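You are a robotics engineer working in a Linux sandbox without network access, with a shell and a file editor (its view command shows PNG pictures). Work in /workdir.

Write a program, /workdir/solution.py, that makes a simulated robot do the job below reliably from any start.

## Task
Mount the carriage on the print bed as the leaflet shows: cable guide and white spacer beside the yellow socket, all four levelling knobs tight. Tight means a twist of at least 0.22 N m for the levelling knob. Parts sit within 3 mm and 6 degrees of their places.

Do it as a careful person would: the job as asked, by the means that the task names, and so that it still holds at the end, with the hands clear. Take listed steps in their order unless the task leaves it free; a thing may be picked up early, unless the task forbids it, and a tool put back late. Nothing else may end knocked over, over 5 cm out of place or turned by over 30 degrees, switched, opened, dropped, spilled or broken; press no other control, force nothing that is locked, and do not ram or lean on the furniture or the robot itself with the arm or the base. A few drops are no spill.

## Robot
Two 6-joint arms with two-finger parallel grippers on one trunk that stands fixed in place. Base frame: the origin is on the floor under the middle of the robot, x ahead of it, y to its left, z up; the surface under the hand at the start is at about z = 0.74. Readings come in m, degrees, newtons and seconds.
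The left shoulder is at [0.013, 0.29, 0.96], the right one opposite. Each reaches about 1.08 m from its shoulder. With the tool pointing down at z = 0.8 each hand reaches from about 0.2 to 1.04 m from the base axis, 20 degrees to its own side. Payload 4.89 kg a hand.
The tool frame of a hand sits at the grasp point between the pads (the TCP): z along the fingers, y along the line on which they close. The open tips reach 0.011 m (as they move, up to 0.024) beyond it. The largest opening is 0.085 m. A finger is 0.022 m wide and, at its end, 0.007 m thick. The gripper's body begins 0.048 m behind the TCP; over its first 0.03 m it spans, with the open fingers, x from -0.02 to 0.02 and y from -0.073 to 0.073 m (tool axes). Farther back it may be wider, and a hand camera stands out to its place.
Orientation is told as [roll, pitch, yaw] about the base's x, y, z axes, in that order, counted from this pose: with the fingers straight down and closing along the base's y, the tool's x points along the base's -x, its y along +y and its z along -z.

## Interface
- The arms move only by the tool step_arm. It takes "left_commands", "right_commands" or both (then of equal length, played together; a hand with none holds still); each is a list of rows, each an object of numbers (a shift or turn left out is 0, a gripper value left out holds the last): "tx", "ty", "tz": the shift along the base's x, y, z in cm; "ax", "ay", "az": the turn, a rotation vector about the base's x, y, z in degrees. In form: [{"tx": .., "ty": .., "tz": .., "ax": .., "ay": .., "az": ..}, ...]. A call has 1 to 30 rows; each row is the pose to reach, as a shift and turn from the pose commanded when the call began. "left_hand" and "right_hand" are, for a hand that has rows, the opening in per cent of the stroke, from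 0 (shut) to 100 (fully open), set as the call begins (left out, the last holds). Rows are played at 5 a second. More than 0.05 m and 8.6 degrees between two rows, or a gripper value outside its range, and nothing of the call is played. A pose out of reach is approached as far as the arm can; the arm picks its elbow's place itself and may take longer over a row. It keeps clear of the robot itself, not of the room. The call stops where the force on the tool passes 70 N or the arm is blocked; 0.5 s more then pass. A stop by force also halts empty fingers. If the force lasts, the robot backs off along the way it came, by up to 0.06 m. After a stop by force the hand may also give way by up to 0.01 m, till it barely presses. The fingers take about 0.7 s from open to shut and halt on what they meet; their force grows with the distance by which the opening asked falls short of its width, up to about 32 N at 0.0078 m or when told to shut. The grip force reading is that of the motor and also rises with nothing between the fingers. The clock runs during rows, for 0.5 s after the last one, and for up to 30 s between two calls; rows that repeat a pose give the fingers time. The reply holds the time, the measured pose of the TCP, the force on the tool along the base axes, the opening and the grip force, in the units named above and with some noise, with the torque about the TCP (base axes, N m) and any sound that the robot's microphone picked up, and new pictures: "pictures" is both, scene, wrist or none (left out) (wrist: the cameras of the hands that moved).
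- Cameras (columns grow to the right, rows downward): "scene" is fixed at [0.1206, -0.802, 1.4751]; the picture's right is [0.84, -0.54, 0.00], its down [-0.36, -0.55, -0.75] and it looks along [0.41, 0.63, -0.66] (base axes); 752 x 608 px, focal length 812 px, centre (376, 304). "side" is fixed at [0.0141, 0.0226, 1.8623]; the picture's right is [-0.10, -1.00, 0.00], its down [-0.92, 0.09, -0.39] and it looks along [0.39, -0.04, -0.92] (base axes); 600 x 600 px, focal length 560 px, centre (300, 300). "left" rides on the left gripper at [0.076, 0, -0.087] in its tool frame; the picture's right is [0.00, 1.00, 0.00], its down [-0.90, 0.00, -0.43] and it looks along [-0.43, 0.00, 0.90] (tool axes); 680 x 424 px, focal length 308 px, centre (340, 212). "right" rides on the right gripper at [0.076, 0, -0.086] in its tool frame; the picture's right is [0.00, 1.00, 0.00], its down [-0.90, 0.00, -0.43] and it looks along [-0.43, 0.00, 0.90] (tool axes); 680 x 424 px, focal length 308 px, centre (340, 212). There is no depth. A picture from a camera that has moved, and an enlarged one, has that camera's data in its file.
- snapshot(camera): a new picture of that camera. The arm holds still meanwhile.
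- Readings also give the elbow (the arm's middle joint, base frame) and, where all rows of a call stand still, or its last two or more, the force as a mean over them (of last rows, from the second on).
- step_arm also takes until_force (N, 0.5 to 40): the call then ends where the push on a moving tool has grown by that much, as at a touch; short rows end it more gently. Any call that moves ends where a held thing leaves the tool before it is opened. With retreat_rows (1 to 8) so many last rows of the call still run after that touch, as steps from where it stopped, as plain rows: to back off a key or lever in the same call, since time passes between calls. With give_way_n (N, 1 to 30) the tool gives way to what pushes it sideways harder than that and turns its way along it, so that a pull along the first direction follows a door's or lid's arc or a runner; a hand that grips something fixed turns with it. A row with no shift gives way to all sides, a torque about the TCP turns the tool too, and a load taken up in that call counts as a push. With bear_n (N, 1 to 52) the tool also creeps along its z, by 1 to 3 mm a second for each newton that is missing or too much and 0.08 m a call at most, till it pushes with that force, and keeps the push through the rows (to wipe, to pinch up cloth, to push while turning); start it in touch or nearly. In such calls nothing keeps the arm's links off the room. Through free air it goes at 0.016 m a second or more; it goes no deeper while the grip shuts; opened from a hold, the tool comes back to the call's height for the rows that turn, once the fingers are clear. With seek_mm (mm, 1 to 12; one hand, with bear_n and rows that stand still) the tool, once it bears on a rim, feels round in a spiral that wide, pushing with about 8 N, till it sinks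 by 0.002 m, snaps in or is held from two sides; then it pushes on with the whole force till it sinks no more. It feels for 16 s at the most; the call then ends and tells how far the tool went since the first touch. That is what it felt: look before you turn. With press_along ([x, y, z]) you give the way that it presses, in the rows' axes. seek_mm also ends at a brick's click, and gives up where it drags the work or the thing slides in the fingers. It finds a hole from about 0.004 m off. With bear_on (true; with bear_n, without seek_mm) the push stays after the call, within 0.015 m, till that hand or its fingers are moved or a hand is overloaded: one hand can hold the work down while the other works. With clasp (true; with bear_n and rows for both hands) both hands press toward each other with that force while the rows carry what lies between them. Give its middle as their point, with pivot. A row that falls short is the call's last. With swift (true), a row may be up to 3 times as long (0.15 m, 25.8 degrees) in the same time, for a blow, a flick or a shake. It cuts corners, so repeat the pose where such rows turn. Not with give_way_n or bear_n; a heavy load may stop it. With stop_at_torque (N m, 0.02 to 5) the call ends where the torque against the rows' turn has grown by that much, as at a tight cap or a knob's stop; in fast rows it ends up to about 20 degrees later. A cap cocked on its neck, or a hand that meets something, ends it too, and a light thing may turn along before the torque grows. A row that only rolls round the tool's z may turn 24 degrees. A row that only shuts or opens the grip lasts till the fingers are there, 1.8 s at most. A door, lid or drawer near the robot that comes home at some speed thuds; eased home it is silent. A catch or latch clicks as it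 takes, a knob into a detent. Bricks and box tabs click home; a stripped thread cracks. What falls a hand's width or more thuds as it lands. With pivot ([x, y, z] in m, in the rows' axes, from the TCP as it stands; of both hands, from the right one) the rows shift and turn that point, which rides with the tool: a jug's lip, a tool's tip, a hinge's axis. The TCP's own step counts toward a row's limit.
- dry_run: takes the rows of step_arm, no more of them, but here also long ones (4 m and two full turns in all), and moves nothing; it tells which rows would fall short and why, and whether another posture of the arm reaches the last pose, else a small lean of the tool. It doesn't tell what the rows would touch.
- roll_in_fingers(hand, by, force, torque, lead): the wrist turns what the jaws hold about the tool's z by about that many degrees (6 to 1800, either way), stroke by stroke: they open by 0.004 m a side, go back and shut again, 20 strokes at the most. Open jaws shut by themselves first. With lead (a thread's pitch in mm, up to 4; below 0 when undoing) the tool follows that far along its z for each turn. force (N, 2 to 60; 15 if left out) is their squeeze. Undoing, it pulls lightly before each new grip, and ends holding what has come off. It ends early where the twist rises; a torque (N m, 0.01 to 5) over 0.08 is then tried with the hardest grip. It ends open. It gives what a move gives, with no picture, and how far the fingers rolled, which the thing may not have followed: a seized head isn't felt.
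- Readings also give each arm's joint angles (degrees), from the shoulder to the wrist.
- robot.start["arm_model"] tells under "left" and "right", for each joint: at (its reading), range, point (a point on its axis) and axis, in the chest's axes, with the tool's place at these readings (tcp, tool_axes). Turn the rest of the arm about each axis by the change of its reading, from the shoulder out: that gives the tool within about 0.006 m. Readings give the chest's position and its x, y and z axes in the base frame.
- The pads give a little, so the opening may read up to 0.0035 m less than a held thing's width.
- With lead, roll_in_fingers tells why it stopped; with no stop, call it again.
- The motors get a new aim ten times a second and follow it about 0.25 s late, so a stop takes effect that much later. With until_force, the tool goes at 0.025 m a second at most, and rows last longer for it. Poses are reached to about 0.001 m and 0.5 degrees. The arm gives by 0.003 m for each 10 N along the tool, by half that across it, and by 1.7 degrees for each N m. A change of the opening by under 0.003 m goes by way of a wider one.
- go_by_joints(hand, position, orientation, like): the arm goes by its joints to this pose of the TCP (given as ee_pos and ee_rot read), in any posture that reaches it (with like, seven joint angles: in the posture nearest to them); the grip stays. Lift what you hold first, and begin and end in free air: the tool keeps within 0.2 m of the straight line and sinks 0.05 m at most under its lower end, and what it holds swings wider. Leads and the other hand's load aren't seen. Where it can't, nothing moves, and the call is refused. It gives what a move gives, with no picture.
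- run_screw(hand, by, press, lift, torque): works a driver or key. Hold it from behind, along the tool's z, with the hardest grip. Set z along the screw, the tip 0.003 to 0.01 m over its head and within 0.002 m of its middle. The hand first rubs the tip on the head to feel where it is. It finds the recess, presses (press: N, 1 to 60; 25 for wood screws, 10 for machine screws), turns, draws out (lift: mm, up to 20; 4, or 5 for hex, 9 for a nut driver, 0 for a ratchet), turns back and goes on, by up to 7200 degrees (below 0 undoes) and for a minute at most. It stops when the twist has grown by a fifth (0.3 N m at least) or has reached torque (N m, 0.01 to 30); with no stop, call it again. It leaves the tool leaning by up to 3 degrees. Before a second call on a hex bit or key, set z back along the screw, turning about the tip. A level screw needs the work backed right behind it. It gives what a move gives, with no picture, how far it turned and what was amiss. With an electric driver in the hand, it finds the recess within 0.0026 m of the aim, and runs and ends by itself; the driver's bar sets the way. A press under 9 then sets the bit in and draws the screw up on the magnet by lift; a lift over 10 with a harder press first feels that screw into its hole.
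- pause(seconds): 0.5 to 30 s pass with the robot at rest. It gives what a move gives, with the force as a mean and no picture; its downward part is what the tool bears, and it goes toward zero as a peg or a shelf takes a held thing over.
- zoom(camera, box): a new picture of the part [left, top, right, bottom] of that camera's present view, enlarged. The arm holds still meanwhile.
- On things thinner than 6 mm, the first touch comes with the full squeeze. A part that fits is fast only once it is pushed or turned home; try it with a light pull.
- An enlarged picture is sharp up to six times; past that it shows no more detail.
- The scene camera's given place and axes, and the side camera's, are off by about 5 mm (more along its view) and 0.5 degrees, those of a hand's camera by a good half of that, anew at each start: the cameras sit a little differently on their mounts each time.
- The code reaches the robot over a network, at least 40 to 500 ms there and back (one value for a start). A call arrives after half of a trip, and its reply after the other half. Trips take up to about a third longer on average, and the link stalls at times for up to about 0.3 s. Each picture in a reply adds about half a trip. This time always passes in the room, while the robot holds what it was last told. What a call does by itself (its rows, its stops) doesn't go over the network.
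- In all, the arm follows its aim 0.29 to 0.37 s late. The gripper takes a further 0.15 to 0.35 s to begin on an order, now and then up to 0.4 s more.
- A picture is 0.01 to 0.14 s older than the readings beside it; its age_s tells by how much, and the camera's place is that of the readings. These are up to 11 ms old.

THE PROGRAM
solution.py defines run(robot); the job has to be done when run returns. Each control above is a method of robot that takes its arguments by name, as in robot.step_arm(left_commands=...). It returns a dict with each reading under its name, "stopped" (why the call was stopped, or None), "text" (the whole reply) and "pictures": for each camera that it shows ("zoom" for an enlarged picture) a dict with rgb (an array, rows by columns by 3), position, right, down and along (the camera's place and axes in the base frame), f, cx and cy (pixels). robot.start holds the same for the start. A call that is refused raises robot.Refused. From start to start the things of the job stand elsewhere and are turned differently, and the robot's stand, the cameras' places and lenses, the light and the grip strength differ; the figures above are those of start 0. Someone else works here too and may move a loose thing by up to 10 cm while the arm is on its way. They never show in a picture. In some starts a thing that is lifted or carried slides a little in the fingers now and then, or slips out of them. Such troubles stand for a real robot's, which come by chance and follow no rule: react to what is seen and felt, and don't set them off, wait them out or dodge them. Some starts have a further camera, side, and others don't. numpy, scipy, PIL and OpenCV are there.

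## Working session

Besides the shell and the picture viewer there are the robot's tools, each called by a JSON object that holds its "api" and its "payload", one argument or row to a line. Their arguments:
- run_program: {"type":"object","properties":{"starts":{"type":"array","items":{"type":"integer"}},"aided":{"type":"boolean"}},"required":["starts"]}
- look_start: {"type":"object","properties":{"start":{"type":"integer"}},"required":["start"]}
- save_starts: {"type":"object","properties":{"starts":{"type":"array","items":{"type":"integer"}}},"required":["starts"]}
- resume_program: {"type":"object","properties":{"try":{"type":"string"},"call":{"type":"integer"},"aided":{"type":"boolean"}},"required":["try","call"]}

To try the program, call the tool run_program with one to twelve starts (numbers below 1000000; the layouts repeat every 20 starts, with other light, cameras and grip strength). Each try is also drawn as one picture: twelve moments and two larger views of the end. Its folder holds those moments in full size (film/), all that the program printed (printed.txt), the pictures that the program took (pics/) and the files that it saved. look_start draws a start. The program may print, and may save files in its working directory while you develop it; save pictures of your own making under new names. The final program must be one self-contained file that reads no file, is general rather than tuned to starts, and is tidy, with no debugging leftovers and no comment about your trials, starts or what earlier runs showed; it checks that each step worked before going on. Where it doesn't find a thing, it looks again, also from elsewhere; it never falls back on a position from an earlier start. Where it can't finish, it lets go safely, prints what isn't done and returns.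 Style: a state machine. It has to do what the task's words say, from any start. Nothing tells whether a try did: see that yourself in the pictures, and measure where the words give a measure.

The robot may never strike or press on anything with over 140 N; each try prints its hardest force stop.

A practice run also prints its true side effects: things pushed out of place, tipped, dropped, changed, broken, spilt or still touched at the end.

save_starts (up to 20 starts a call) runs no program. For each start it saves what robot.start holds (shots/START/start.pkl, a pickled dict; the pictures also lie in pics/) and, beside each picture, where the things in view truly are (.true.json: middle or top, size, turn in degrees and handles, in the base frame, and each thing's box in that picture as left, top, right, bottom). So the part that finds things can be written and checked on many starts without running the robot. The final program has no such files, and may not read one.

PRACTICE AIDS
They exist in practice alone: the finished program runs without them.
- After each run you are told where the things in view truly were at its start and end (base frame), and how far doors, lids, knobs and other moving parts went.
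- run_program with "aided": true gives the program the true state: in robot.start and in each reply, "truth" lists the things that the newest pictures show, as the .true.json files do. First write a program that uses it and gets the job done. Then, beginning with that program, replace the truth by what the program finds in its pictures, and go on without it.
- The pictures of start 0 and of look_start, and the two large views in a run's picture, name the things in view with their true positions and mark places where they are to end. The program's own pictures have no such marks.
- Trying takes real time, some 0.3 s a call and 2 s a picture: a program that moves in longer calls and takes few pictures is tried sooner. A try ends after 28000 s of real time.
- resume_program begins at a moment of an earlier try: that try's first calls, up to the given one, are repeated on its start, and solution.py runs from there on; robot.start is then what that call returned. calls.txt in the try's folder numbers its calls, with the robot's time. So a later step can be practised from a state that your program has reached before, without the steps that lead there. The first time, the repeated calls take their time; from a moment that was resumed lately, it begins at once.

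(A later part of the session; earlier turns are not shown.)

View /tmp/m.png

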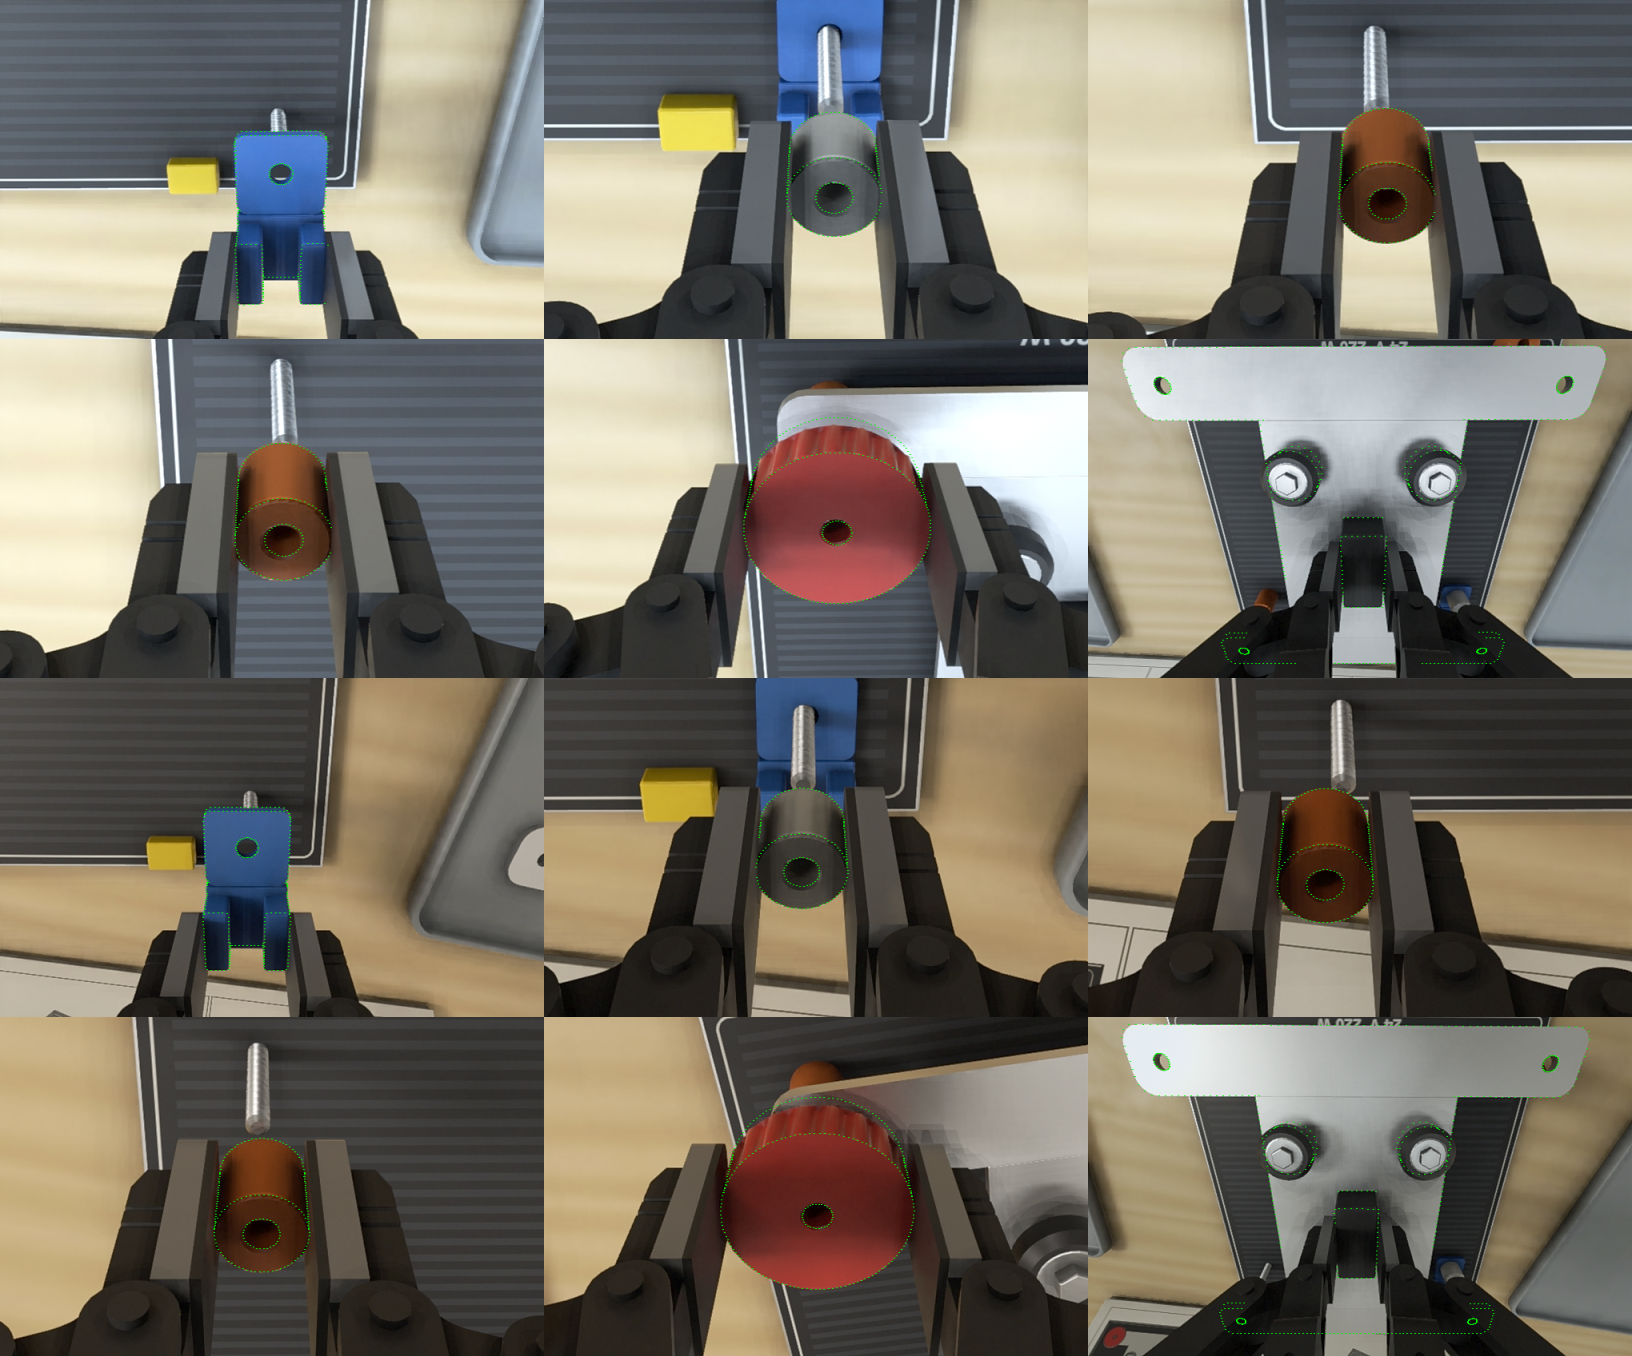

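```bash
cd /workdir; ls; ls src dev runs; cat src/a_geometry.py
```

```text
dev
pics
runs
shots
solution.py
src
start0
dev:
base.py
core0.py
exp007.py
fit1.py
lib.py
mont.py
t1.py
truth.py
util.py

runs:
002_start1
003_start3
004_start3
005_start3
006_start0
007_start0
007_start5
008_start0
009_start0
010_start0
011_start4

src:
a_geometry.py
b_vision.py
"""Mount the carriage on the print bed as the leaflet shows.

Lengths are in mm and angles in degrees; the robot's own units are met in Hand and View only.
A frame is a 4 x 4 matrix. A stance is [x, y, z, yaw, pitch, roll] of a hand's grasp point; its yaw
is not wrapped, so it also tells how the wrist is wound. At a stance with all angles zero the fingers
point down, close along y, and the camera stands out toward -x.
"""
from dataclasses import dataclass
from enum import Enum, auto
from functools import lru_cache
from itertools import product
from typing import Callable

import cv2
import numpy as np
from numpy.linalg import inv, norm
from scipy.linalg import block_diag
from scipy.optimize import least_squares
from scipy.spatial.transform import Rotation


class Trouble(Exception):
    """Something did not go as planned."""


# ---------------------------------------------------------------- frames and solids

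UP = np.array([0.0, 0.0, 1.0])


def frame_at(x=0.0, y=0.0, z=0.0, yaw=0.0, pitch=0.0, roll=0.0):
    frame = np.eye(4)
    frame[:3, :3] = Rotation.from_euler("ZYX", [yaw, pitch, roll], degrees=True).as_matrix()
    frame[:3, 3] = x, y, z
    return frame


def stance_of(frame):
    return np.r_[frame[:3, 3], Rotation.from_matrix(frame[:3, :3]).as_euler("ZYX", degrees=True)]


def yaw_of(frame):
    return np.degrees(np.arctan2(frame[1, 0], frame[0, 0]))


def tilt_of(frame):
    return np.degrees(np.arccos(np.clip(frame[2, 2], -1, 1)))


def apply(frame, points):
    return np.asarray(points, float) @ frame[:3, :3].T + frame[:3, 3]


def nudged(frame, step):
    """The frame shifted by step[:3] and turned about its origin by the rotation vector step[3:]."""
    moved = frame.copy()
    moved[:3, :3] = Rotation.from_rotvec(step[3:], degrees=True).as_matrix() @ frame[:3, :3]
    moved[:3, 3] += step[:3]
    return moved


def raised(stance, height):
    return stance + [0, 0, height, 0, 0, 0]


def wrap(angle, period=360.0):
    return (angle + period / 2) % period - period / 2


def heading(yaw):
    return np.array([np.cos(np.radians(yaw)), np.sin(np.radians(yaw)), 0.0])


@dataclass(frozen=True)
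class Prism:
    """An upright box with rounded corners; with a wall, only a rim of that thickness."""
    x: float
    y: float
    half_x: float
    half_y: float
    low: float
    high: float
    radius: float = 0.5
    wall: float = 0.0

    def side_distance(self, points):
        dx = abs(points[..., 0] - self.x) - self.half_x + self.radius
        dy = abs(points[..., 1] - self.y) - self.half_y + self.radius
        return np.hypot(np.maximum(dx, 0), np.maximum(dy, 0)) + np.minimum(np.maximum(dx, dy), 0) - self.radius

    def distance(self, points):
        side = self.side_distance(points)
        if self.wall:
            side = abs(side + self.wall / 2) - self.wall / 2
        up = np.maximum(self.low - points[..., 2], points[..., 2] - self.high)
        return np.hypot(np.maximum(side, 0), np.maximum(up, 0)) + np.minimum(np.maximum(side, up), 0)

    def outline(self, spacing):
        """Points round the outline at height zero, and their outward normals."""
        signs = [(1, 1), (-1, 1), (-1, -1), (1, -1)]
        corners = np.array([(self.x + a * (self.half_x - self.radius), self.y + b * (self.half_y - self.radius), 0)
                            for a, b in signs])
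        centres, angles = [], []
        for quarter, (corner, following) in enumerate(zip(corners, np.roll(corners, -1, axis=0))):
            for share in evenly(max(1, round(np.pi / 2 * self.radius / spacing))):
                centres.append(corner)
                angles.append(90 * (quarter + share))
            for share in evenly(round(norm(following - corner) / spacing)):
                centres.append(corner + share * (following - corner))
                angles.append(90 * (quarter + 1))
        normals = np.array([heading(angle) for angle in angles])
        return np.array(centres) + self.radius * normals, normals


def evenly(count):
    return (np.arange(count) + 0.5) / max(count, 1)


def disc(x, y, radius, low, high):
    return Prism(x, y, radius, radius, low, high, radius)


@dataclass(frozen=True)
class Shape:
    """Prisms, and the upper mouths of the holes that go through them."""
    prisms: tuple
    holes: tuple = ()

    def distance(self, points):
        return np.min([prism.distance(points) for prism in self.prisms], axis=0)

    @property
    def height(self):
        return max(prism.high for prism in self.prisms)

    @property
    @lru_cache(maxsize=None)
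    def skin(self):
        """Points all over the sides, closer together on small prisms."""
        points = []
        for prism in self.prisms:
            spacing = max(3.0, min(prism.half_x, prism.half_y) / 2)
            levels = np.linspace(prism.low, prism.high, 2 + int((prism.high - prism.low) / (4 * spacing)))
            points += [prism.outline(spacing)[0] + z * UP for z in levels]
        return np.vstack(points)

    @property
    def span(self):
        return norm(self.skin[:, :2], axis=1).max()

    def edges(self, eye):
        """Points and directions along the rims, the holes and the contours as seen from the eye."""
        spacing = 0.6 + self.span / 60
        points, directions = [], []
        for prism in self.prisms:
            rim, normals = prism.outline(spacing)
            for z, inward in ((prism.low, 0.5), (prism.high, -0.5)):
                free = self.distance(rim + 0.5 * normals + (z + inward) * UP) > 0
                points.append(rim[free] + z * UP)
                directions.append(np.cross(UP, normals[free]))
            facing = np.sum((eye - rim) * normals, axis=1) > 0
            levels = prism.low + (prism.high - prism.low) * evenly(round((prism.high - prism.low) / spacing))
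            for i in np.flatnonzero(facing != np.roll(facing, 1)):
                points.append((rim[i] + rim[i - 1]) / 2 + levels[:, None] * UP)
                directions.append(np.tile(UP, (len(levels), 1)))
        for x, y, z in self.holes:
            rim, normals = disc(x, y, HOLE_RADIUS, z, z).outline(0.6)
            points.append(rim + z * UP)
            directions.append(np.cross(UP, normals))
        return np.vstack(points), np.vstack(directions)


@dataclass(eq=False)
class Thing:
    shape: Shape
    frame: np.ndarray

    @property
    def place(self):
        return self.frame[:3, 3]

    @property
    def middle(self):
        return apply(self.frame, UP * self.shape.height / 2)

    @property
    def skin(self):
        return apply(self.frame, self.shape.skin)

    def distance(self, points):
        return self.shape.distance(apply(inv(self.frame), points))


def hidden(points, eye, things):
    """Which points do the things hide from the eye?"""
    rays = (eye - points) / norm(eye - points, axis=1, keepdims=True)
    steps = np.r_[np.geomspace(0.5, 8, 7), np.arange(11, 90, 3)]
    along = points[:, None] + steps[:, None] * rays[:, None]
    return np.any([thing.distance(along).min(axis=1) < -0.15 for thing in things], axis=0)


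# ---------------------------------------------------------------- the things of the job

HOLE_RADIUS = 3.1
TABLE_GUESS = 740.0
BED_THICKNESS = 7.0
TRAY_FLOOR = 4.0
LINE_HALF, LINE_HEIGHT = 105.37, 0.8      # the white line printed round the bed
STUD_TOP = 35.7
STUDS = ((-80, 80), (80, 80), (80, -80), (-80, -80))      # the first is beside the socket
SOCKET = Prism(-49, 102, 9, 6, 0, 8)
CARRIAGE_SEAT, KNOB_SEAT = 18.0, 22.0
THREAD_PITCH, THREAD_LENGTH = 0.8, 4.8
WHEELS = tuple(product((-30, 30), (-45, 45)))
LEAFLET_HALF, LEAFLET_SLOPE = 210.0, 63.0

BED = Shape((Prism(0, 0, 110, 110, -BED_THICKNESS, 0), SOCKET, *(disc(x, y, 2.5, 0, STUD_TOP) for x, y in STUDS)))
TRAY = Shape((Prism(0, 0, 125, 125, 0, 12, radius=14, wall=4.5),))
LEAFLET = Shape((Prism(148.5, 0, 148.5, LEAFLET_HALF, -12, 0),))      # its x runs up the slope
GUIDE = Shape((Prism(0, 0.5, 12, 11.5, 0, 3, 2.5), Prism(0, 23, 12, 11, 0, 3),
               Prism(-8.5, 24, 3.5, 10, 0, 15, 1), Prism(8.5, 24, 3.5, 10, 0, 15, 1)), ((0, 0, 3),))
WHITE_SPACER = Shape((disc(0, 0, 8, 0, 15),), ((0, 0, 15),))
ORANGE_SPACER = Shape((disc(0, 0, 8, 0, 18),), ((0, 0, 18),))
KNOB = Shape((disc(0, 0, 19.7, 0, 15),), ((0, 0, 15),))
CARRIAGE = Shape((Prism(0, -80, 93, 13, 0, 4, 6), Prism(0, 80, 93, 13, 0, 4, 6), Prism(0, 0, 44, 67, 0, 4),
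                  Prism(0, 0, 10, 21, 4, 22, 1), *(disc(x, y, 11, 4, 13) for x, y in WHEELS)),
                 tuple((x, y, 4) for x, y in STUDS))

FINGER_HALF = 11.0


def finger_length(opening):
    """How far the tips reach beyond the grasp point."""
    return float(np.interp(opening, [17, 30, 47, 65, 85], [24.2, 23.5, 21.2, 17.2, 10.8]))


@lru_cache(maxsize=None)
def fingers(opening):
    inner, tip = opening / 2, -finger_length(opening)
    return Shape(tuple(prism for side in (-1, 1) for prism in (
        Prism(0, side * (inner + 3.8), FINGER_HALF, 3.8, tip, tip + 38),
        Prism(0, side * (inner + 12), 9, 4.5, tip + 16, tip + 38),
        Prism(0, side * (inner + 17), 19.5, 15, tip + 38, 60))))


# Palm, gripper body, camera and wrist.
HAND_BODY = Shape((Prism(0, 0, 20, 70, 48, 90, 10), disc(0, 0, 45, 66, 160),
                   Prism(-72, 0, 34, 25, 72, 135, 5), disc(0, 0, 62, 160, 300)))
```

```bash
cd /workdir; cat src/b_vision.py
```

```text
# ---------------------------------------------------------------- pictures

IMAGE_SIZE = np.array([680.0, 424.0])


def camera_frame(picture):
    frame = np.eye(4)
    frame[:3, :3] = np.column_stack([picture[axis] for axis in ("right", "down", "along")])
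    frame[:3, 3] = 1000 * np.asarray(picture["position"])
    return frame


class View:
    """A hand camera's picture, with the hand's frame at that moment."""

    def __init__(self, picture, stated_mount, mount_error, opening):
        self.rgb = np.asarray(picture["rgb"], np.float32)
        self.focal, self.centre = picture["f"], np.array([picture["cx"], picture["cy"]])
        self.stated = camera_frame(picture)
        self.hand = self.stated @ inv(stated_mount)
        self.fingers = Thing(fingers(round(opening)), self.hand)
        self.fields = {}
        self.remount(mount_error)

    def remount(self, mount_error):
        self.camera = self.stated @ nudged(np.eye(4), mount_error)
        self.eye = self.camera[:3, 3]

    def project(self, points):
        seen = (points - self.eye) @ self.camera[:3, :3]
        return seen[..., :2] / np.maximum(seen[..., 2:], 1.0) * self.focal + self.centre

    def shows(self, points):
        pixels = self.project(points)
        return np.all((pixels > 2) & (pixels < np.array(self.rgb.shape[1::-1]) - 2), axis=-1)

    def tinted(self, tint, behind=()):
        """The tint of each pixel; NaN on the hand and on the things given."""
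        image = tint(*np.moveaxis(np.log(cv2.GaussianBlur(self.rgb, (0, 0), 0.7) + 8), 2, 0))
        covered = np.zeros(image.shape, np.uint8)
        for thing in (self.fingers, Thing(Shape(HAND_BODY.prisms[:1]), self.hand), *behind):
            for prism in thing.shape.prisms:
                pixels = self.project(apply(thing.frame, Shape((prism,)).skin))
                cv2.fillConvexPoly(covered, cv2.convexHull(np.clip(pixels, -3e4, 3e4).astype(np.int32)), 1)
        return np.where(cv2.dilate(covered, np.ones((7, 7), np.uint8)), np.float32("nan"), image)

    def edge_field(self, blur):
        """Edges in double-angle form: of length about one on a clear edge, whatever its contrast."""
        blur = round(blur, 1)
        if blur not in self.fields:
            image = cv2.GaussianBlur(np.log(self.rgb + 12), (0, 0), blur)
            gx, gy = (cv2.Sobel(image, -1, *order) * blur / 8 for order in ((1, 0), (0, 1)))
            xx, yy, xy = (gx * gx).sum(2), (gy * gy).sum(2), (gx * gy).sum(2)
            level = 3.7 * cv2.GaussianBlur(xx + yy, (0, 0), 2.5 * blur) + 0.05 ** 2
            self.fields[blur] = np.dstack([(xx - yy) / level, 2 * xy / level]).astype(np.float32)
        return self.fields[blur]


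def read(image, pixels, outside=np.nan):
    """The image's values at a two-dimensional array of pixel positions."""
    return cv2.remap(image, (pixels - 0.5).astype(np.float32), None, cv2.INTER_LINEAR, borderValue=(outside,) * 4)


# ---------------------------------------------------------------- finding things by their colours

@dataclass(frozen=True, eq=False)
class Pattern:
    """Pairs of points, of which the first has more of the tint than the second."""
    tint: Callable
    pairs: np.ndarray
    yaws: tuple
    cell: float
    enough: float


def pairs_across(prism, inside, outside, spacing):
    """Pairs over a prism's outline; inside and outside each give a distance from it and a height."""
    rim, normals = prism.outline(spacing)
    return np.stack([rim - inside[0] * normals + inside[1] * UP, rim + outside[0] * normals + outside[1] * UP], axis=1)


def leaflet_pairs():
    front = [((7, y, 14), (-8, y, 0)) for y in np.linspace(-200, 200, 20)]
    rise = np.tan(np.radians(LEAFLET_SLOPE))
    ends = [((z / rise, side * (LEAFLET_HALF - 5), z), (z / rise, side * (LEAFLET_HALF + 9), z))
            for side in (-1, 1) for z in (14, 28, 42, 56)]
    return np.array(front + ends)


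def carriage_pairs():
    pairs = [pairs_across(Prism(0, 0, 10, 21, 0, 0), (4, 22), (12, 4), 14)]
    for x, y in WHEELS:
        ring = disc(x, y, 9, 0, 0)
        pairs += [pairs_across(ring, (0, 13), (-5.5, 13), 14), pairs_across(ring, (0, 13), (8, 4), 14)]
    bars = [((x, y * 55, 4), (x, y * 80, 4)) for x in (-85, -65, 65, 85) for y in (-1, 1)]
    return np.vstack([*pairs, bars])


def dark(red, green, blue):
    return -green / 0.5


def warm(red, green, blue):
    return (red - green) / 0.35


def bluish(red, green, blue):
    return np.clip((blue - red - 0.35) / 0.4, 0, 1)


def pale(red, green, blue):
    return blue / 0.2


def not_wood(red, green, blue):
    return (blue - red) / 0.2


BED_PATTERN = Pattern(dark, pairs_across(BED.prisms[0], (11, 0), (7, -3), 22), tuple(range(0, 90, 3)), 3, 0.6)
TRAY_PATTERN = Pattern(not_wood, pairs_across(TRAY.prisms[0], (4, 11), (6, 6), 22), tuple(range(0, 90, 2)), 2.5, 0.6)
LEAFLET_PATTERN = Pattern(not_wood, leaflet_pairs(), tuple(range(-40, 41, 2)), 4, 0.55)


def search(view, pattern, centre, half, behind=()):
    """Frames at the centre's height where the pattern matches, each with its score, the best first."""
    image = view.tinted(pattern.tint, behind)
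    radius = norm(pattern.pairs[..., :2], axis=-1).max()
    cells, pad = int(half / pattern.cell), int(radius / pattern.cell) + 1
    line = np.arange(-cells - pad, cells + pad + 1) * pattern.cell
    grid = np.stack([*np.meshgrid(line, line, indexing="ij"), np.zeros((len(line),) * 2)], axis=-1) + centre
    planes = {z: read(image, view.project(grid + z * UP)) for z in np.unique(pattern.pairs[..., 2])}
    size = 2 * cells + 1
    scores = np.zeros((len(pattern.yaws), size, size), np.float32)
    for score, yaw in zip(scores, pattern.yaws):
        corners = np.rint(apply(frame_at(yaw=yaw), pattern.pairs)[..., :2] / pattern.cell).astype(int) + pad
        for corner, heights in zip(corners, pattern.pairs[..., 2]):
            more, less = (planes[z][i:i + size, j:j + size] for (i, j), z in zip(corner, heights))
            score += np.fmin(np.fmax(more - less, 0), 1) / len(pattern.pairs)
    found = []
    best = scores.max(axis=0)
    grid = grid[pad:-pad, pad:-pad]
    while best.max() >= pattern.enough and len(found) < 12:
        peak = np.unravel_index(best.argmax(), best.shape)
        near = norm(grid - grid[peak], axis=-1) < radius
        weights = np.maximum(scores[:, near] - (best[peak] - 0.1), 0)
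        yaws = np.array(pattern.yaws, float)
        close = abs(yaws - yaws[scores[(..., *peak)].argmax()]) < 25
        weights[~close] = 0
        place = np.average(grid[near], axis=0, weights=weights.sum(axis=0))
        found.append((frame_at(*place, np.average(yaws, weights=weights.sum(axis=1))), float(best[peak])))
        best[near] = 0
    return found


# ---------------------------------------------------------------- measuring things by their edges

def refine(view, thing, spread, axes=np.eye(3), others=(), coarsest=2.0):
    """Slide a thing's edges onto those in the picture; gives the thing and how well they agree, 0 to 1.

    spread: how far it may be off, in shifts along and turns about the axes; zero holds that fixed.
    """
    spread = np.asarray(spread, float)
    basis = (block_diag(axes, axes) * spread)[:, spread > 0]
    count = basis.shape[1]
    moves = np.array(list(product((0, -1, 1), repeat=count)))
    offset, agreement = np.zeros(count), 0.0
    pixels_per_mm = view.focal / norm(thing.middle - view.eye)
    for step in coarsest / 2 ** np.arange(round(np.log2(coarsest * 8)) + 1):
        frame = nudged(thing.frame, basis @ offset)
        own, directions = thing.shape.edges(apply(inv(frame), view.eye))
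        points = apply(frame, own)
        visible = view.shows(points) & ~hidden(points, view.eye, [Thing(thing.shape, frame), view.fingers, *others])
        if visible.sum() < 25:
            return thing, 0.0
        own, directions = own[visible], directions[visible]
        field = view.edge_field(max(1.0, 0.7 * max(step, 0.25) * pixels_per_mm))
        for _ in range(5):
            frame = nudged(thing.frame, basis @ offset)
            pixels = view.project(apply(frame, own))
            along = view.project(apply(frame, own + 0.1 * directions)) - pixels
            angle = np.arctan2(along[:, 0], -along[:, 1])
            slopes = np.stack([view.project(apply(nudged(frame, 0.01 * column), own)) - pixels
                               for column in basis.T], axis=-1) / 0.01
            across = np.cos(angle)[:, None] * slopes[:, 0] + np.sin(angle)[:, None] * slopes[:, 1]
            stiffness = across.T @ across / len(own) / (step * pixels_per_mm) ** 2 + 2 * np.eye(count)
            values, vectors = np.linalg.eigh(stiffness)
            trials = moves @ (0.7 * vectors / np.sqrt(values)).T
            seen = read(field, pixels + np.einsum("pij,tj->tpi", slopes, trials), 0.0)
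            scores = np.minimum(seen[..., 0] * np.cos(2 * angle) + seen[..., 1] * np.sin(2 * angle), 1).mean(axis=1)
            best = np.argmax(scores - 0.01 * np.sum((offset + trials) ** 2, axis=1))
            offset, agreement = offset + trials[best], float(scores[best])
            if best == 0:
                break
    return Thing(thing.shape, nudged(thing.frame, basis @ offset)), agreement


# ---------------------------------------------------------------- measuring the bed by its white line

LINE_NORMALS = np.repeat([heading(90 * side) for side in range(4)], 60, axis=0)
LINE_POINTS = (LINE_HALF * LINE_NORMALS + LINE_HEIGHT * UP
               + np.tile(np.linspace(-97, 97, 60), 4)[:, None] * np.cross(UP, LINE_NORMALS))


def trace_line(view, bed, span, others=()):
    """Which points of the line are seen within the span of where they should be, and at which pixels."""
    points, normals = apply(bed, LINE_POINTS), LINE_NORMALS @ bed[:3, :3].T
    reach = round(10 * span)
    offsets = np.arange(-reach - 70, reach + 26) / 10
    red = cv2.GaussianBlur(view.rgb[..., 0], (0, 0), 0.7)
    profiles = read(red, view.project(points[:, None] + offsets[:, None] * normals[:, None]))
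    windows = np.lib.stride_tricks.sliding_window_view(profiles, 96, axis=1)
    # The line has 2 to 7 mm of dark inside it and a dark gap outside; the bed's bright edge has not.
    flanks = np.maximum(windows[..., :50].max(axis=-1), windows[..., 90:93].min(axis=-1))
    contrast = np.nan_to_num(windows[..., 70] - flanks, nan=-1)
    best = (np.arange(len(points)), contrast.argmax(axis=1))
    good = (contrast[best] > np.fmax(10, 0.4 * flanks[best])) & (best[1] > 1) & (best[1] < 2 * reach - 1)
    good &= ~hidden(points, view.eye, [view.fingers, *others])
    core = np.nan_to_num(windows[best][:, 55:86])
    weights = np.maximum(core - (core.max(axis=1) + np.nan_to_num(flanks[best]))[:, None] / 2, 0) + 1e-6
    offset = offsets[best[1] + 70] + weights @ np.arange(-15, 16) / 10 / weights.sum(axis=1)
    return np.flatnonzero(good), view.project(points + offset[:, None] * normals)[good]


def line_misses(view, bed, traced):
    """How far, in mm as seen, the traced points lie beside the line."""
    index, pixels = traced
    points = apply(bed, LINE_POINTS[index])
    expected = view.project(points)
    along = view.project(apply(bed, LINE_POINTS[index] + np.cross(UP, LINE_NORMALS[index]))) - expected
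    miss = pixels - expected
    across = (miss[:, 0] * along[:, 1] - miss[:, 1] * along[:, 0]) / norm(along, axis=1)
    return across * norm(points - view.eye, axis=1) / view.focal


def fit_bed(view, bed, others=(), spans=(8, 3, 1.5), sink=0.0):
    """The bed's frame, and the number of points that fix it in its less well seen direction."""
    spread = np.array([10, 10, sink, 0, 0, 5.0])
    step = np.zeros(6)
    for span in spans:
        traced = trace_line(view, nudged(bed, step * spread), span, others)
        step = least_squares(lambda s: np.r_[line_misses(view, nudged(bed, s * spread), traced), 0.2 * s], step,
                             loss="soft_l1" if span > 4 else "cauchy", f_scale=0.3).x
    bed = nudged(bed, step * spread)
    sides = traced[0][abs(line_misses(view, bed, traced)) < 0.4] // 60
    return bed, min(np.sum(sides % 2 == 0), np.sum(sides % 2 == 1))


def calibrate(views, bed):
    """The bed's frame and the camera's mount error that explain all views, or None if they disagree."""
    traces = [trace_line(view, fit_bed(view, bed, spans=(15, 6, 4), sink=10)[0], 3) for view in views]

    def frame(values):
        return nudged(bed, np.r_[values[:3], 0, 0, values[3]])

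    def misses(values):
        for view in views:
            view.remount(values[4:])
        return [line_misses(view, frame(values), traced) for view, traced in zip(views, traces)]

    values = np.zeros(10)
    for loss, scale in (("soft_l1", 0.7), ("cauchy", 0.2)):
        values = least_squares(lambda v: np.concatenate([*misses(v), 0.02 * v]), values, loss=loss, f_scale=scale).x
        misses(values)
        traces = [trace_line(view, frame(values), 2) for view in views]
    agreeing = sum(np.sum(abs(miss) < 0.3) >= 50 for miss in misses(values))
    log('calib', stance_of(frame(values)), values[4:], [int(np.sum(abs(m) < 0.3)) for m in misses(values)])  #D
    return (frame(values), values[4:]) if agreeing >= len(views) - 1 else None


def turned_to_socket(view, bed):
    """The bed's frame turned by quarters till the yellow socket is in its place, or None if that is not seen."""
    patch = np.array([[(SOCKET.x + x, SOCKET.y + y, SOCKET.high) for x in (-5, 0, 5)] for y in (-3, 0)])
    image = view.tinted(lambda red, green, blue: (red + green) / 2 - blue)
    frames = [bed @ frame_at(yaw=90 * quarter) for quarter in range(4)]
    yellow = [np.nan_to_num(read(image, view.project(apply(frame, patch)))).mean() for frame in frames]
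    log('socket', np.array(yellow))  #D
    return frames[int(np.argmax(yellow))] if max(yellow) > max(0.5, sorted(yellow)[-2] + 0.3) else None
```

```bash
cd /workdir; cat dev/lib.py; echo ------; cat dev/truth.py; echo ------; cat dev/t1.py; echo -----; cat dev/mont.py; echo ------; sed -n 1,200p dev/core0.py
```

```text
import sys, json, pickle, glob, time
import numpy as np
from PIL import Image
np.set_printoptions(precision=2,suppress=True,linewidth=200)
def log(*a): print(*a)
for f in sorted(glob.glob('/workdir/src/[a-z]_*.py')): exec(compile(open(f).read(),f,'exec'))
from truth import things
def load(path):
    path=path[:-4] if path.endswith('.png') else path
    d=json.load(open(path+'.json'))
    d['rgb']=np.array(Image.open(path+'.png').convert('RGB'))
    return d
def stated(s,side):
    S=pickle.load(open(f'/workdir/shots/{s}/start.pkl','rb'))
    r,p,y=S[side+'_ee_rot']
    return inv(frame_at(*1000*np.array(S[side+'_ee_pos']),y,p,r))@camera_frame(S['pictures'][side])
def draw(view,things_,im=None,colour=(0,255,0),gain=1,others=()):
    if im is None: im=np.ascontiguousarray(np.clip(255*(view.rgb/255*gain)**0.7,0,255).astype(np.uint8))
    for t in things_:
        own,_=t.shape.edges(apply(inv(t.frame),view.eye)); P=apply(t.frame,own)
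        P=P[view.shows(P)&~hidden(P,view.eye,[t,view.fingers,*others])]
        for u in view.project(P): im[int(u[1]),int(u[0])]=colour; im[int(u[1]),int(u[0])+1]=colour
    return im
def tile(ims,cols,out='/tmp/m.png',sc=1):
    if sc!=1: ims=[cv2.resize(i,None,fx=sc,fy=sc,interpolation=cv2.INTER_AREA) for i in ims]
    h=max(i.shape[0] for i in ims); w=max(i.shape[1] for i in ims); rows=(len(ims)+cols-1)//cols
    W=np.zeros((rows*h,cols*w,3),np.uint8)
    for j,i in enumerate(ims): W[j//cols*h:j//cols*h+i.shape[0],j%cols*w:j%cols*w+i.shape[1]]=i
    Image.fromarray(W).save(out)
------
import json,glob,numpy as np,pickle
def things(s):
    T={}
    for f in glob.glob(f'/workdir/shots/{s}/pics/*.true.json'):
        d=json.load(open(f))
        d=d if isinstance(d,list) else d.get('things',d)
        for t in d: T[(t['name'],tuple(t['centre']))]=t
    return list(T.values())
------
from lib import *
ims=[]
for s,bed0 in((0,(417,76,747,-89)),(5,(634,14,747,-80))):
    D=f'/workdir/runs/007_start{s}/pics/'
    Z=sorted(glob.glob(D+'*zoom.png'))
    M={k:stated(s,k) for k in('left','right')}; E={}
    t=time.time()
    bed,E['right']=calibrate([View(load(f),M['right'],np.zeros(6),85) for f in Z[:7]],frame_at(*bed0))
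    i=[k for k,f in enumerate(Z) if '156' in f][0]
    _,E['left']=calibrate([View(load(f),M['left'],np.zeros(6),85) for f in Z[i:i+7]],frame_at(*bed0))
    print('t',time.time()-t)
    pickle.dump((bed,E),open(f'/tmp/cal{s}.pkl','wb'))
    for n,side,w,shape,p in (('062','right',24,GUIDE,(-24,0,-30.7,-90)),('083','right',16,WHITE_SPACER,(0,0,-30 if s==0 else -28.2,0)),('103','right',16,ORANGE_SPACER,(0,0,-32 if s==0 else -28.8,0)),('123','right',16,ORANGE_SPACER,(0,0,-28.2,0)),('209','right',40,KNOB,(0,0,-25,0)),('184','left',20,CARRIAGE,(0,0,-31.5,-90))):
        v=View(load(glob.glob(D+n+'*png')[0]),M[side],E[side],w)
        th=Thing(shape,v.hand@frame_at(*p))
        rnd=shape in(WHITE_SPACER,ORANGE_SPACER,KNOB)
        for spread in ((1.5,1,0.3,0,0.5,0 if rnd else 1),(3,1,3,0,5,0 if rnd else 1)):
            t=time.time(); r,a=refine(v,th,spread,v.hand[:3,:3])
            print(s,n,stance_of(inv(v.hand)@r.frame),'%.2f'%a,'%.2fs'%(time.time()-t))
        ims.append(draw(v,[r]))
tile(ims,3,sc=0.8)
-----
import sys
from PIL import Image, ImageDraw
out=sys.argv[1]; cols=int(sys.argv[2]); sc=float(sys.argv[3]); fs=sys.argv[4:]
ims=[Image.open(f).convert('RGB') for f in fs]
w=int(max(i.width for i in ims)*sc); h=int(max(i.height for i in ims)*sc)
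rows=(len(ims)+cols-1)//cols
W=Image.new('RGB',(w*cols,h*rows))
for j,(im,f) in enumerate(zip(ims,fs)):
    im=im.resize((int(im.width*sc),int(im.height*sc)),Image.LANCZOS)
    ImageDraw.Draw(im).text((3,3),'/'.join(f.split('/')[-3::2]),fill=(0,255,0))
    W.paste(im,((j%cols)*w,(j//cols)*h))
W.save(out)
------
import cv2
import numpy as np
from scipy.ndimage import map_coordinates
from scipy.optimize import least_squares
from scipy.spatial.transform import Rotation

MM = 0.001
UP = np.array([0.0, 0.0, 1.0])
TOOL_DOWN = np.diag([-1.0, 1.0, -1.0])
CAMERA_PLACE = np.array([0.0763, 0.0, -0.087])
CAMERA_AXES = np.array([[0.0, -0.903, -0.430], [1.0, 0.0, 0.0], [0.0, -0.430, 0.903]])
FRAME = np.array([680.0, 424.0])
FOCAL = 307.9
BED_LINE = 0.10537

def turn(yaw, pitch=0.0, roll=0.0):
    return Rotation.from_euler("xyz", [roll, pitch, yaw], degrees=True).as_matrix()
def wrap(angle, period=360.0):
    return (angle + period / 2) % period - period / 2
def reach(width):
    return float(np.interp(width, [0.017, 0.030, 0.047, 0.065, 0.085], [0.0242, 0.0235, 0.0212, 0.0172, 0.0108]))

class View:
    def __init__(self, picture, mount):
        self.rgb = np.asarray(picture["rgb"], np.float32)
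        self.f = picture["f"]
        self.centre = np.array([picture["cx"], picture["cy"]])
        self.told_place = np.asarray(picture["position"], float)
        self.told_axes = np.column_stack([picture[k] for k in ("right", "down", "along")])
        self.remount(mount)
    def remount(self, mount):
        self.place = self.told_place + self.told_axes @ mount[:3]
        self.axes = self.told_axes @ Rotation.from_rotvec(mount[3:], degrees=True).as_matrix()
    def project(self, points):
        q = (points - self.place) @ self.axes
        return q[..., :2] / np.maximum(q[..., 2:], 1e-6) * self.f + self.centre
    def read(self, image, pixels):
        return map_coordinates(image, [pixels[..., 1] - 0.5, pixels[..., 0] - 0.5], order=1, cval=np.nan)

def bed_outline(pose):
    t = np.linspace(-0.097, 0.097, 60)
    P=[];N=[]
    for k in range(4):
        R=turn(pose[3]+90*k)
        P.append(pose[:3]+BED_LINE*R[:,0]+t[:,None]*R[:,1]); N.append(np.tile(R[:,0],(len(t),1)))
    return np.vstack(P),np.vstack(N)

def trace_line(view, pose, span):
    P,N=bed_outline(pose)
    red=cv2.GaussianBlur(view.rgb[...,0],(0,0),0.7)
    pitch=0.0001; n=int(round(span/pitch))
    s=np.arange(-n-70,n+26)*pitch
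    prof=view.read(red,view.project(P[:,None]+s[None,:,None]*N[:,None]))
    bad=np.isnan(prof); prof=np.nan_to_num(prof)
    win=np.lib.stride_tricks.sliding_window_view(prof,96,axis=1)
    flank=np.maximum(win[...,:50].max(-1),win[...,90:93].min(-1))
    sc=win[...,70]-flank
    sc[np.lib.stride_tricks.sliding_window_view(bad,96,axis=1).any(-1)]=-1
    j=sc.argmax(1); k=np.arange(len(P))
    ok=(sc[k,j]>np.maximum(10,0.4*flank[k,j]))&(j>1)&(j<2*n-1)
    core=win[k,j,55:86]
    w=np.clip(core-(0.5*core.max(1)+0.5*flank[k,j])[:,None],0,None)
    off=s[j+70]+(w@np.arange(-15,16))*pitch/np.maximum(w.sum(1),1e-6)
    return np.flatnonzero(ok),view.project(P+N*off[:,None])[ok]
def line_res(view,pose,obs):
    P,N=bed_outline(pose); i,u=obs
    a=view.project(P[i]); d=view.project(P[i]+0.001*np.cross(UP,N[i]))-a; d/=np.linalg.norm(d,axis=1,keepdims=True)
    return ((u-a)[:,0]*d[:,1]-(u-a)[:,1]*d[:,0])*FOCAL/view.f
def fit_bed(view,pose,spans=(0.008,0.003,0.0015),free=(0,1,3)):
    pose=np.array(pose,float); free=list(free)
    for sp in spans:
        obs=trace_line(view,pose,sp)
        def f(y):
            pose[free]=y
            return line_res(view,pose,obs)
        pose[free]=least_squares(f,pose[free],loss='soft_l1' if sp>0.004 else 'cauchy',f_scale=0.4,x_scale=np.array([MM,MM,MM,0.5])[free]).x
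    return pose,len(obs[0]),np.median(abs(f(pose[free])))
def calibrate(views,pose):
    obs=[]
    for v in views:
        p,_,_=fit_bed(v,pose,(0.015,0.006,0.004),(0,1,2,3)); obs.append(trace_line(v,p,0.003))
    x=np.r_[pose,np.zeros(6)]
    def res(x):
        for v in views: v.remount(x[4:])
        return np.concatenate([line_res(v,x[:4],o) for v,o in zip(views,obs)])
    for k in range(2):
        x=least_squares(res,x,loss=('soft_l1','cauchy')[k],f_scale=(1.0,0.3)[k],x_scale=[MM]*3+[0.3]+[MM]*3+[0.3]*3).x
        r=res(x); obs=[trace_line(v,x[:4],0.002) for v in views]
    print('calib',x[:3]*1e3,x[3],x[4:7]*1e3,x[7:],np.median(abs(r)),[len(o[0]) for o in obs])
    return x[:4],x[4:]

class Hand:
    def __init__(self, robot, side):
        self.robot, self.side = robot, side
        self.mount = np.zeros(6)
        self.yaw = 0.0
        self.note(robot.start)
    def note(self, reply):
        self.reply = reply
        self.place = np.array(reply[self.side + "_ee_pos"])
        self.roll, self.pitch, yaw = reply[self.side + "_ee_rot"]
        self.yaw += wrap(yaw - self.yaw)
        self.width = reply[self.side + "_width"]
        odd=[l for l in reply['text'].split('\n') if not l.startswith(('left_','right_','chest','time','left joints','right joints'))]
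        if odd: print('   >>',odd)
        return reply
    @property
    def axes(self): return turn(self.yaw, self.pitch, self.roll) @ TOOL_DOWN
    def brief(self):
        r=self.reply;s=self.side
        return r['time'],r[s+'_ee_pos'],r[s+'_ee_rot'],r[s+'_ft_force'],r[s+'_ft_torque'],r[s+'_width'],r[s+'_grasp_force']
    def rows(self, rows, opening=None, **options):
        options[self.side + "_commands"] = [dict(zip(("tx", "ty", "tz", "ax", "ay", "az"), map(float, np.r_[100 * np.asarray(s), t]))) for s, t in rows]
        if opening is not None:
            options[self.side + "_hand"] = float(np.clip(opening / 0.0855 * 100, 0, 100))
        return self.note(self.robot.step_arm(**options))
    def go(self, place, yaw=None, pitch=0.0, step=0.04, rest=1, **options):
        yaw = self.yaw if yaw is None else yaw
        if abs(yaw - self.yaw) > 165:
            self.go((self.place + place) / 2, (yaw + self.yaw) / 2, pitch, step, 0)
        shift = np.asarray(place) - self.place
        a0 = np.array([self.yaw, self.pitch, self.roll]); da = np.array([yaw, pitch, 0.0]) - a0
        n = int(min(30 - rest, max(1, np.ceil(np.linalg.norm(shift) / step), np.ceil(np.linalg.norm(da) / 8.0))))
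        back = turn(*a0).T
        rows = [(shift * k / n, Rotation.from_matrix(turn(*(a0 + da * k / n)) @ back).as_rotvec(degrees=True)) for k in list(range(1, n + 1)) + [n] * rest]
        self.rows(rows, **options)
        self.yaw += 360*round((yaw-self.yaw)/360)
        return self.reply
    def shift(self, shift, dyaw=0.0, step=0.04, rest=1, **options):
        n = int(min(30 - rest, max(1, np.ceil(np.linalg.norm(shift) / step), np.ceil(abs(dyaw)/8))))
        return self.rows([(np.asarray(shift) * k / n, UP * dyaw * k / n) for k in list(range(1, n + 1)) + [n] * rest], **options)
    def grip(self, opening): return self.rows([(np.zeros(3), np.zeros(3))], opening)
    def look(self, points=None):
        if points is None:
            return View(self.robot.snapshot(camera=self.side)["pictures"][self.side], self.mount)
        q = ((np.asarray(points) - self.place) @ self.axes - CAMERA_PLACE) @ CAMERA_AXES
        u = q[:, :2] / np.maximum(q[:, 2:], 0.01) * FOCAL + FRAME / 2
        lo = np.clip(u.min(0) - 12, 0, FRAME - 40); hi = np.clip(u.max(0) + 12, lo + 40, FRAME)
        return View(self.robot.zoom(camera=self.side, box=[int(v) for v in (*lo, *hi)])["pictures"]["zoom"], self.mount)
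def box(c,r,h=0.0): return np.array([[c[0]+a*r,c[1]+b*r,c[2]+z] for a in(-1,1) for b in(-1,1) for z in (0,h)])
def T(r,name): return [t for t in r['truth'] if t['name']==name]
def calib_run(h,bed,sgn):
    views=[]
    for yaw,pitch,dx,dy,z in ((0,22,0.07,-0.10,0.95),(80,10,0.09,0.03,0.93),(90,0,-0.07,-0.06,0.84),(0,-18,-0.06,0.08,0.95),(0,0,0.06,0.07,0.84),(-80,10,0.08,-0.03,0.93),(-90,0,0.04,-0.08,0.84)):
        h.go([bed[0]+dx,bed[1]+dy*sgn,z],yaw*sgn,pitch,rest=2)
        views.append(h.look(bed_outline(bed)[0]))
    bed,h.mount=calibrate(views,bed)
    return bed
```

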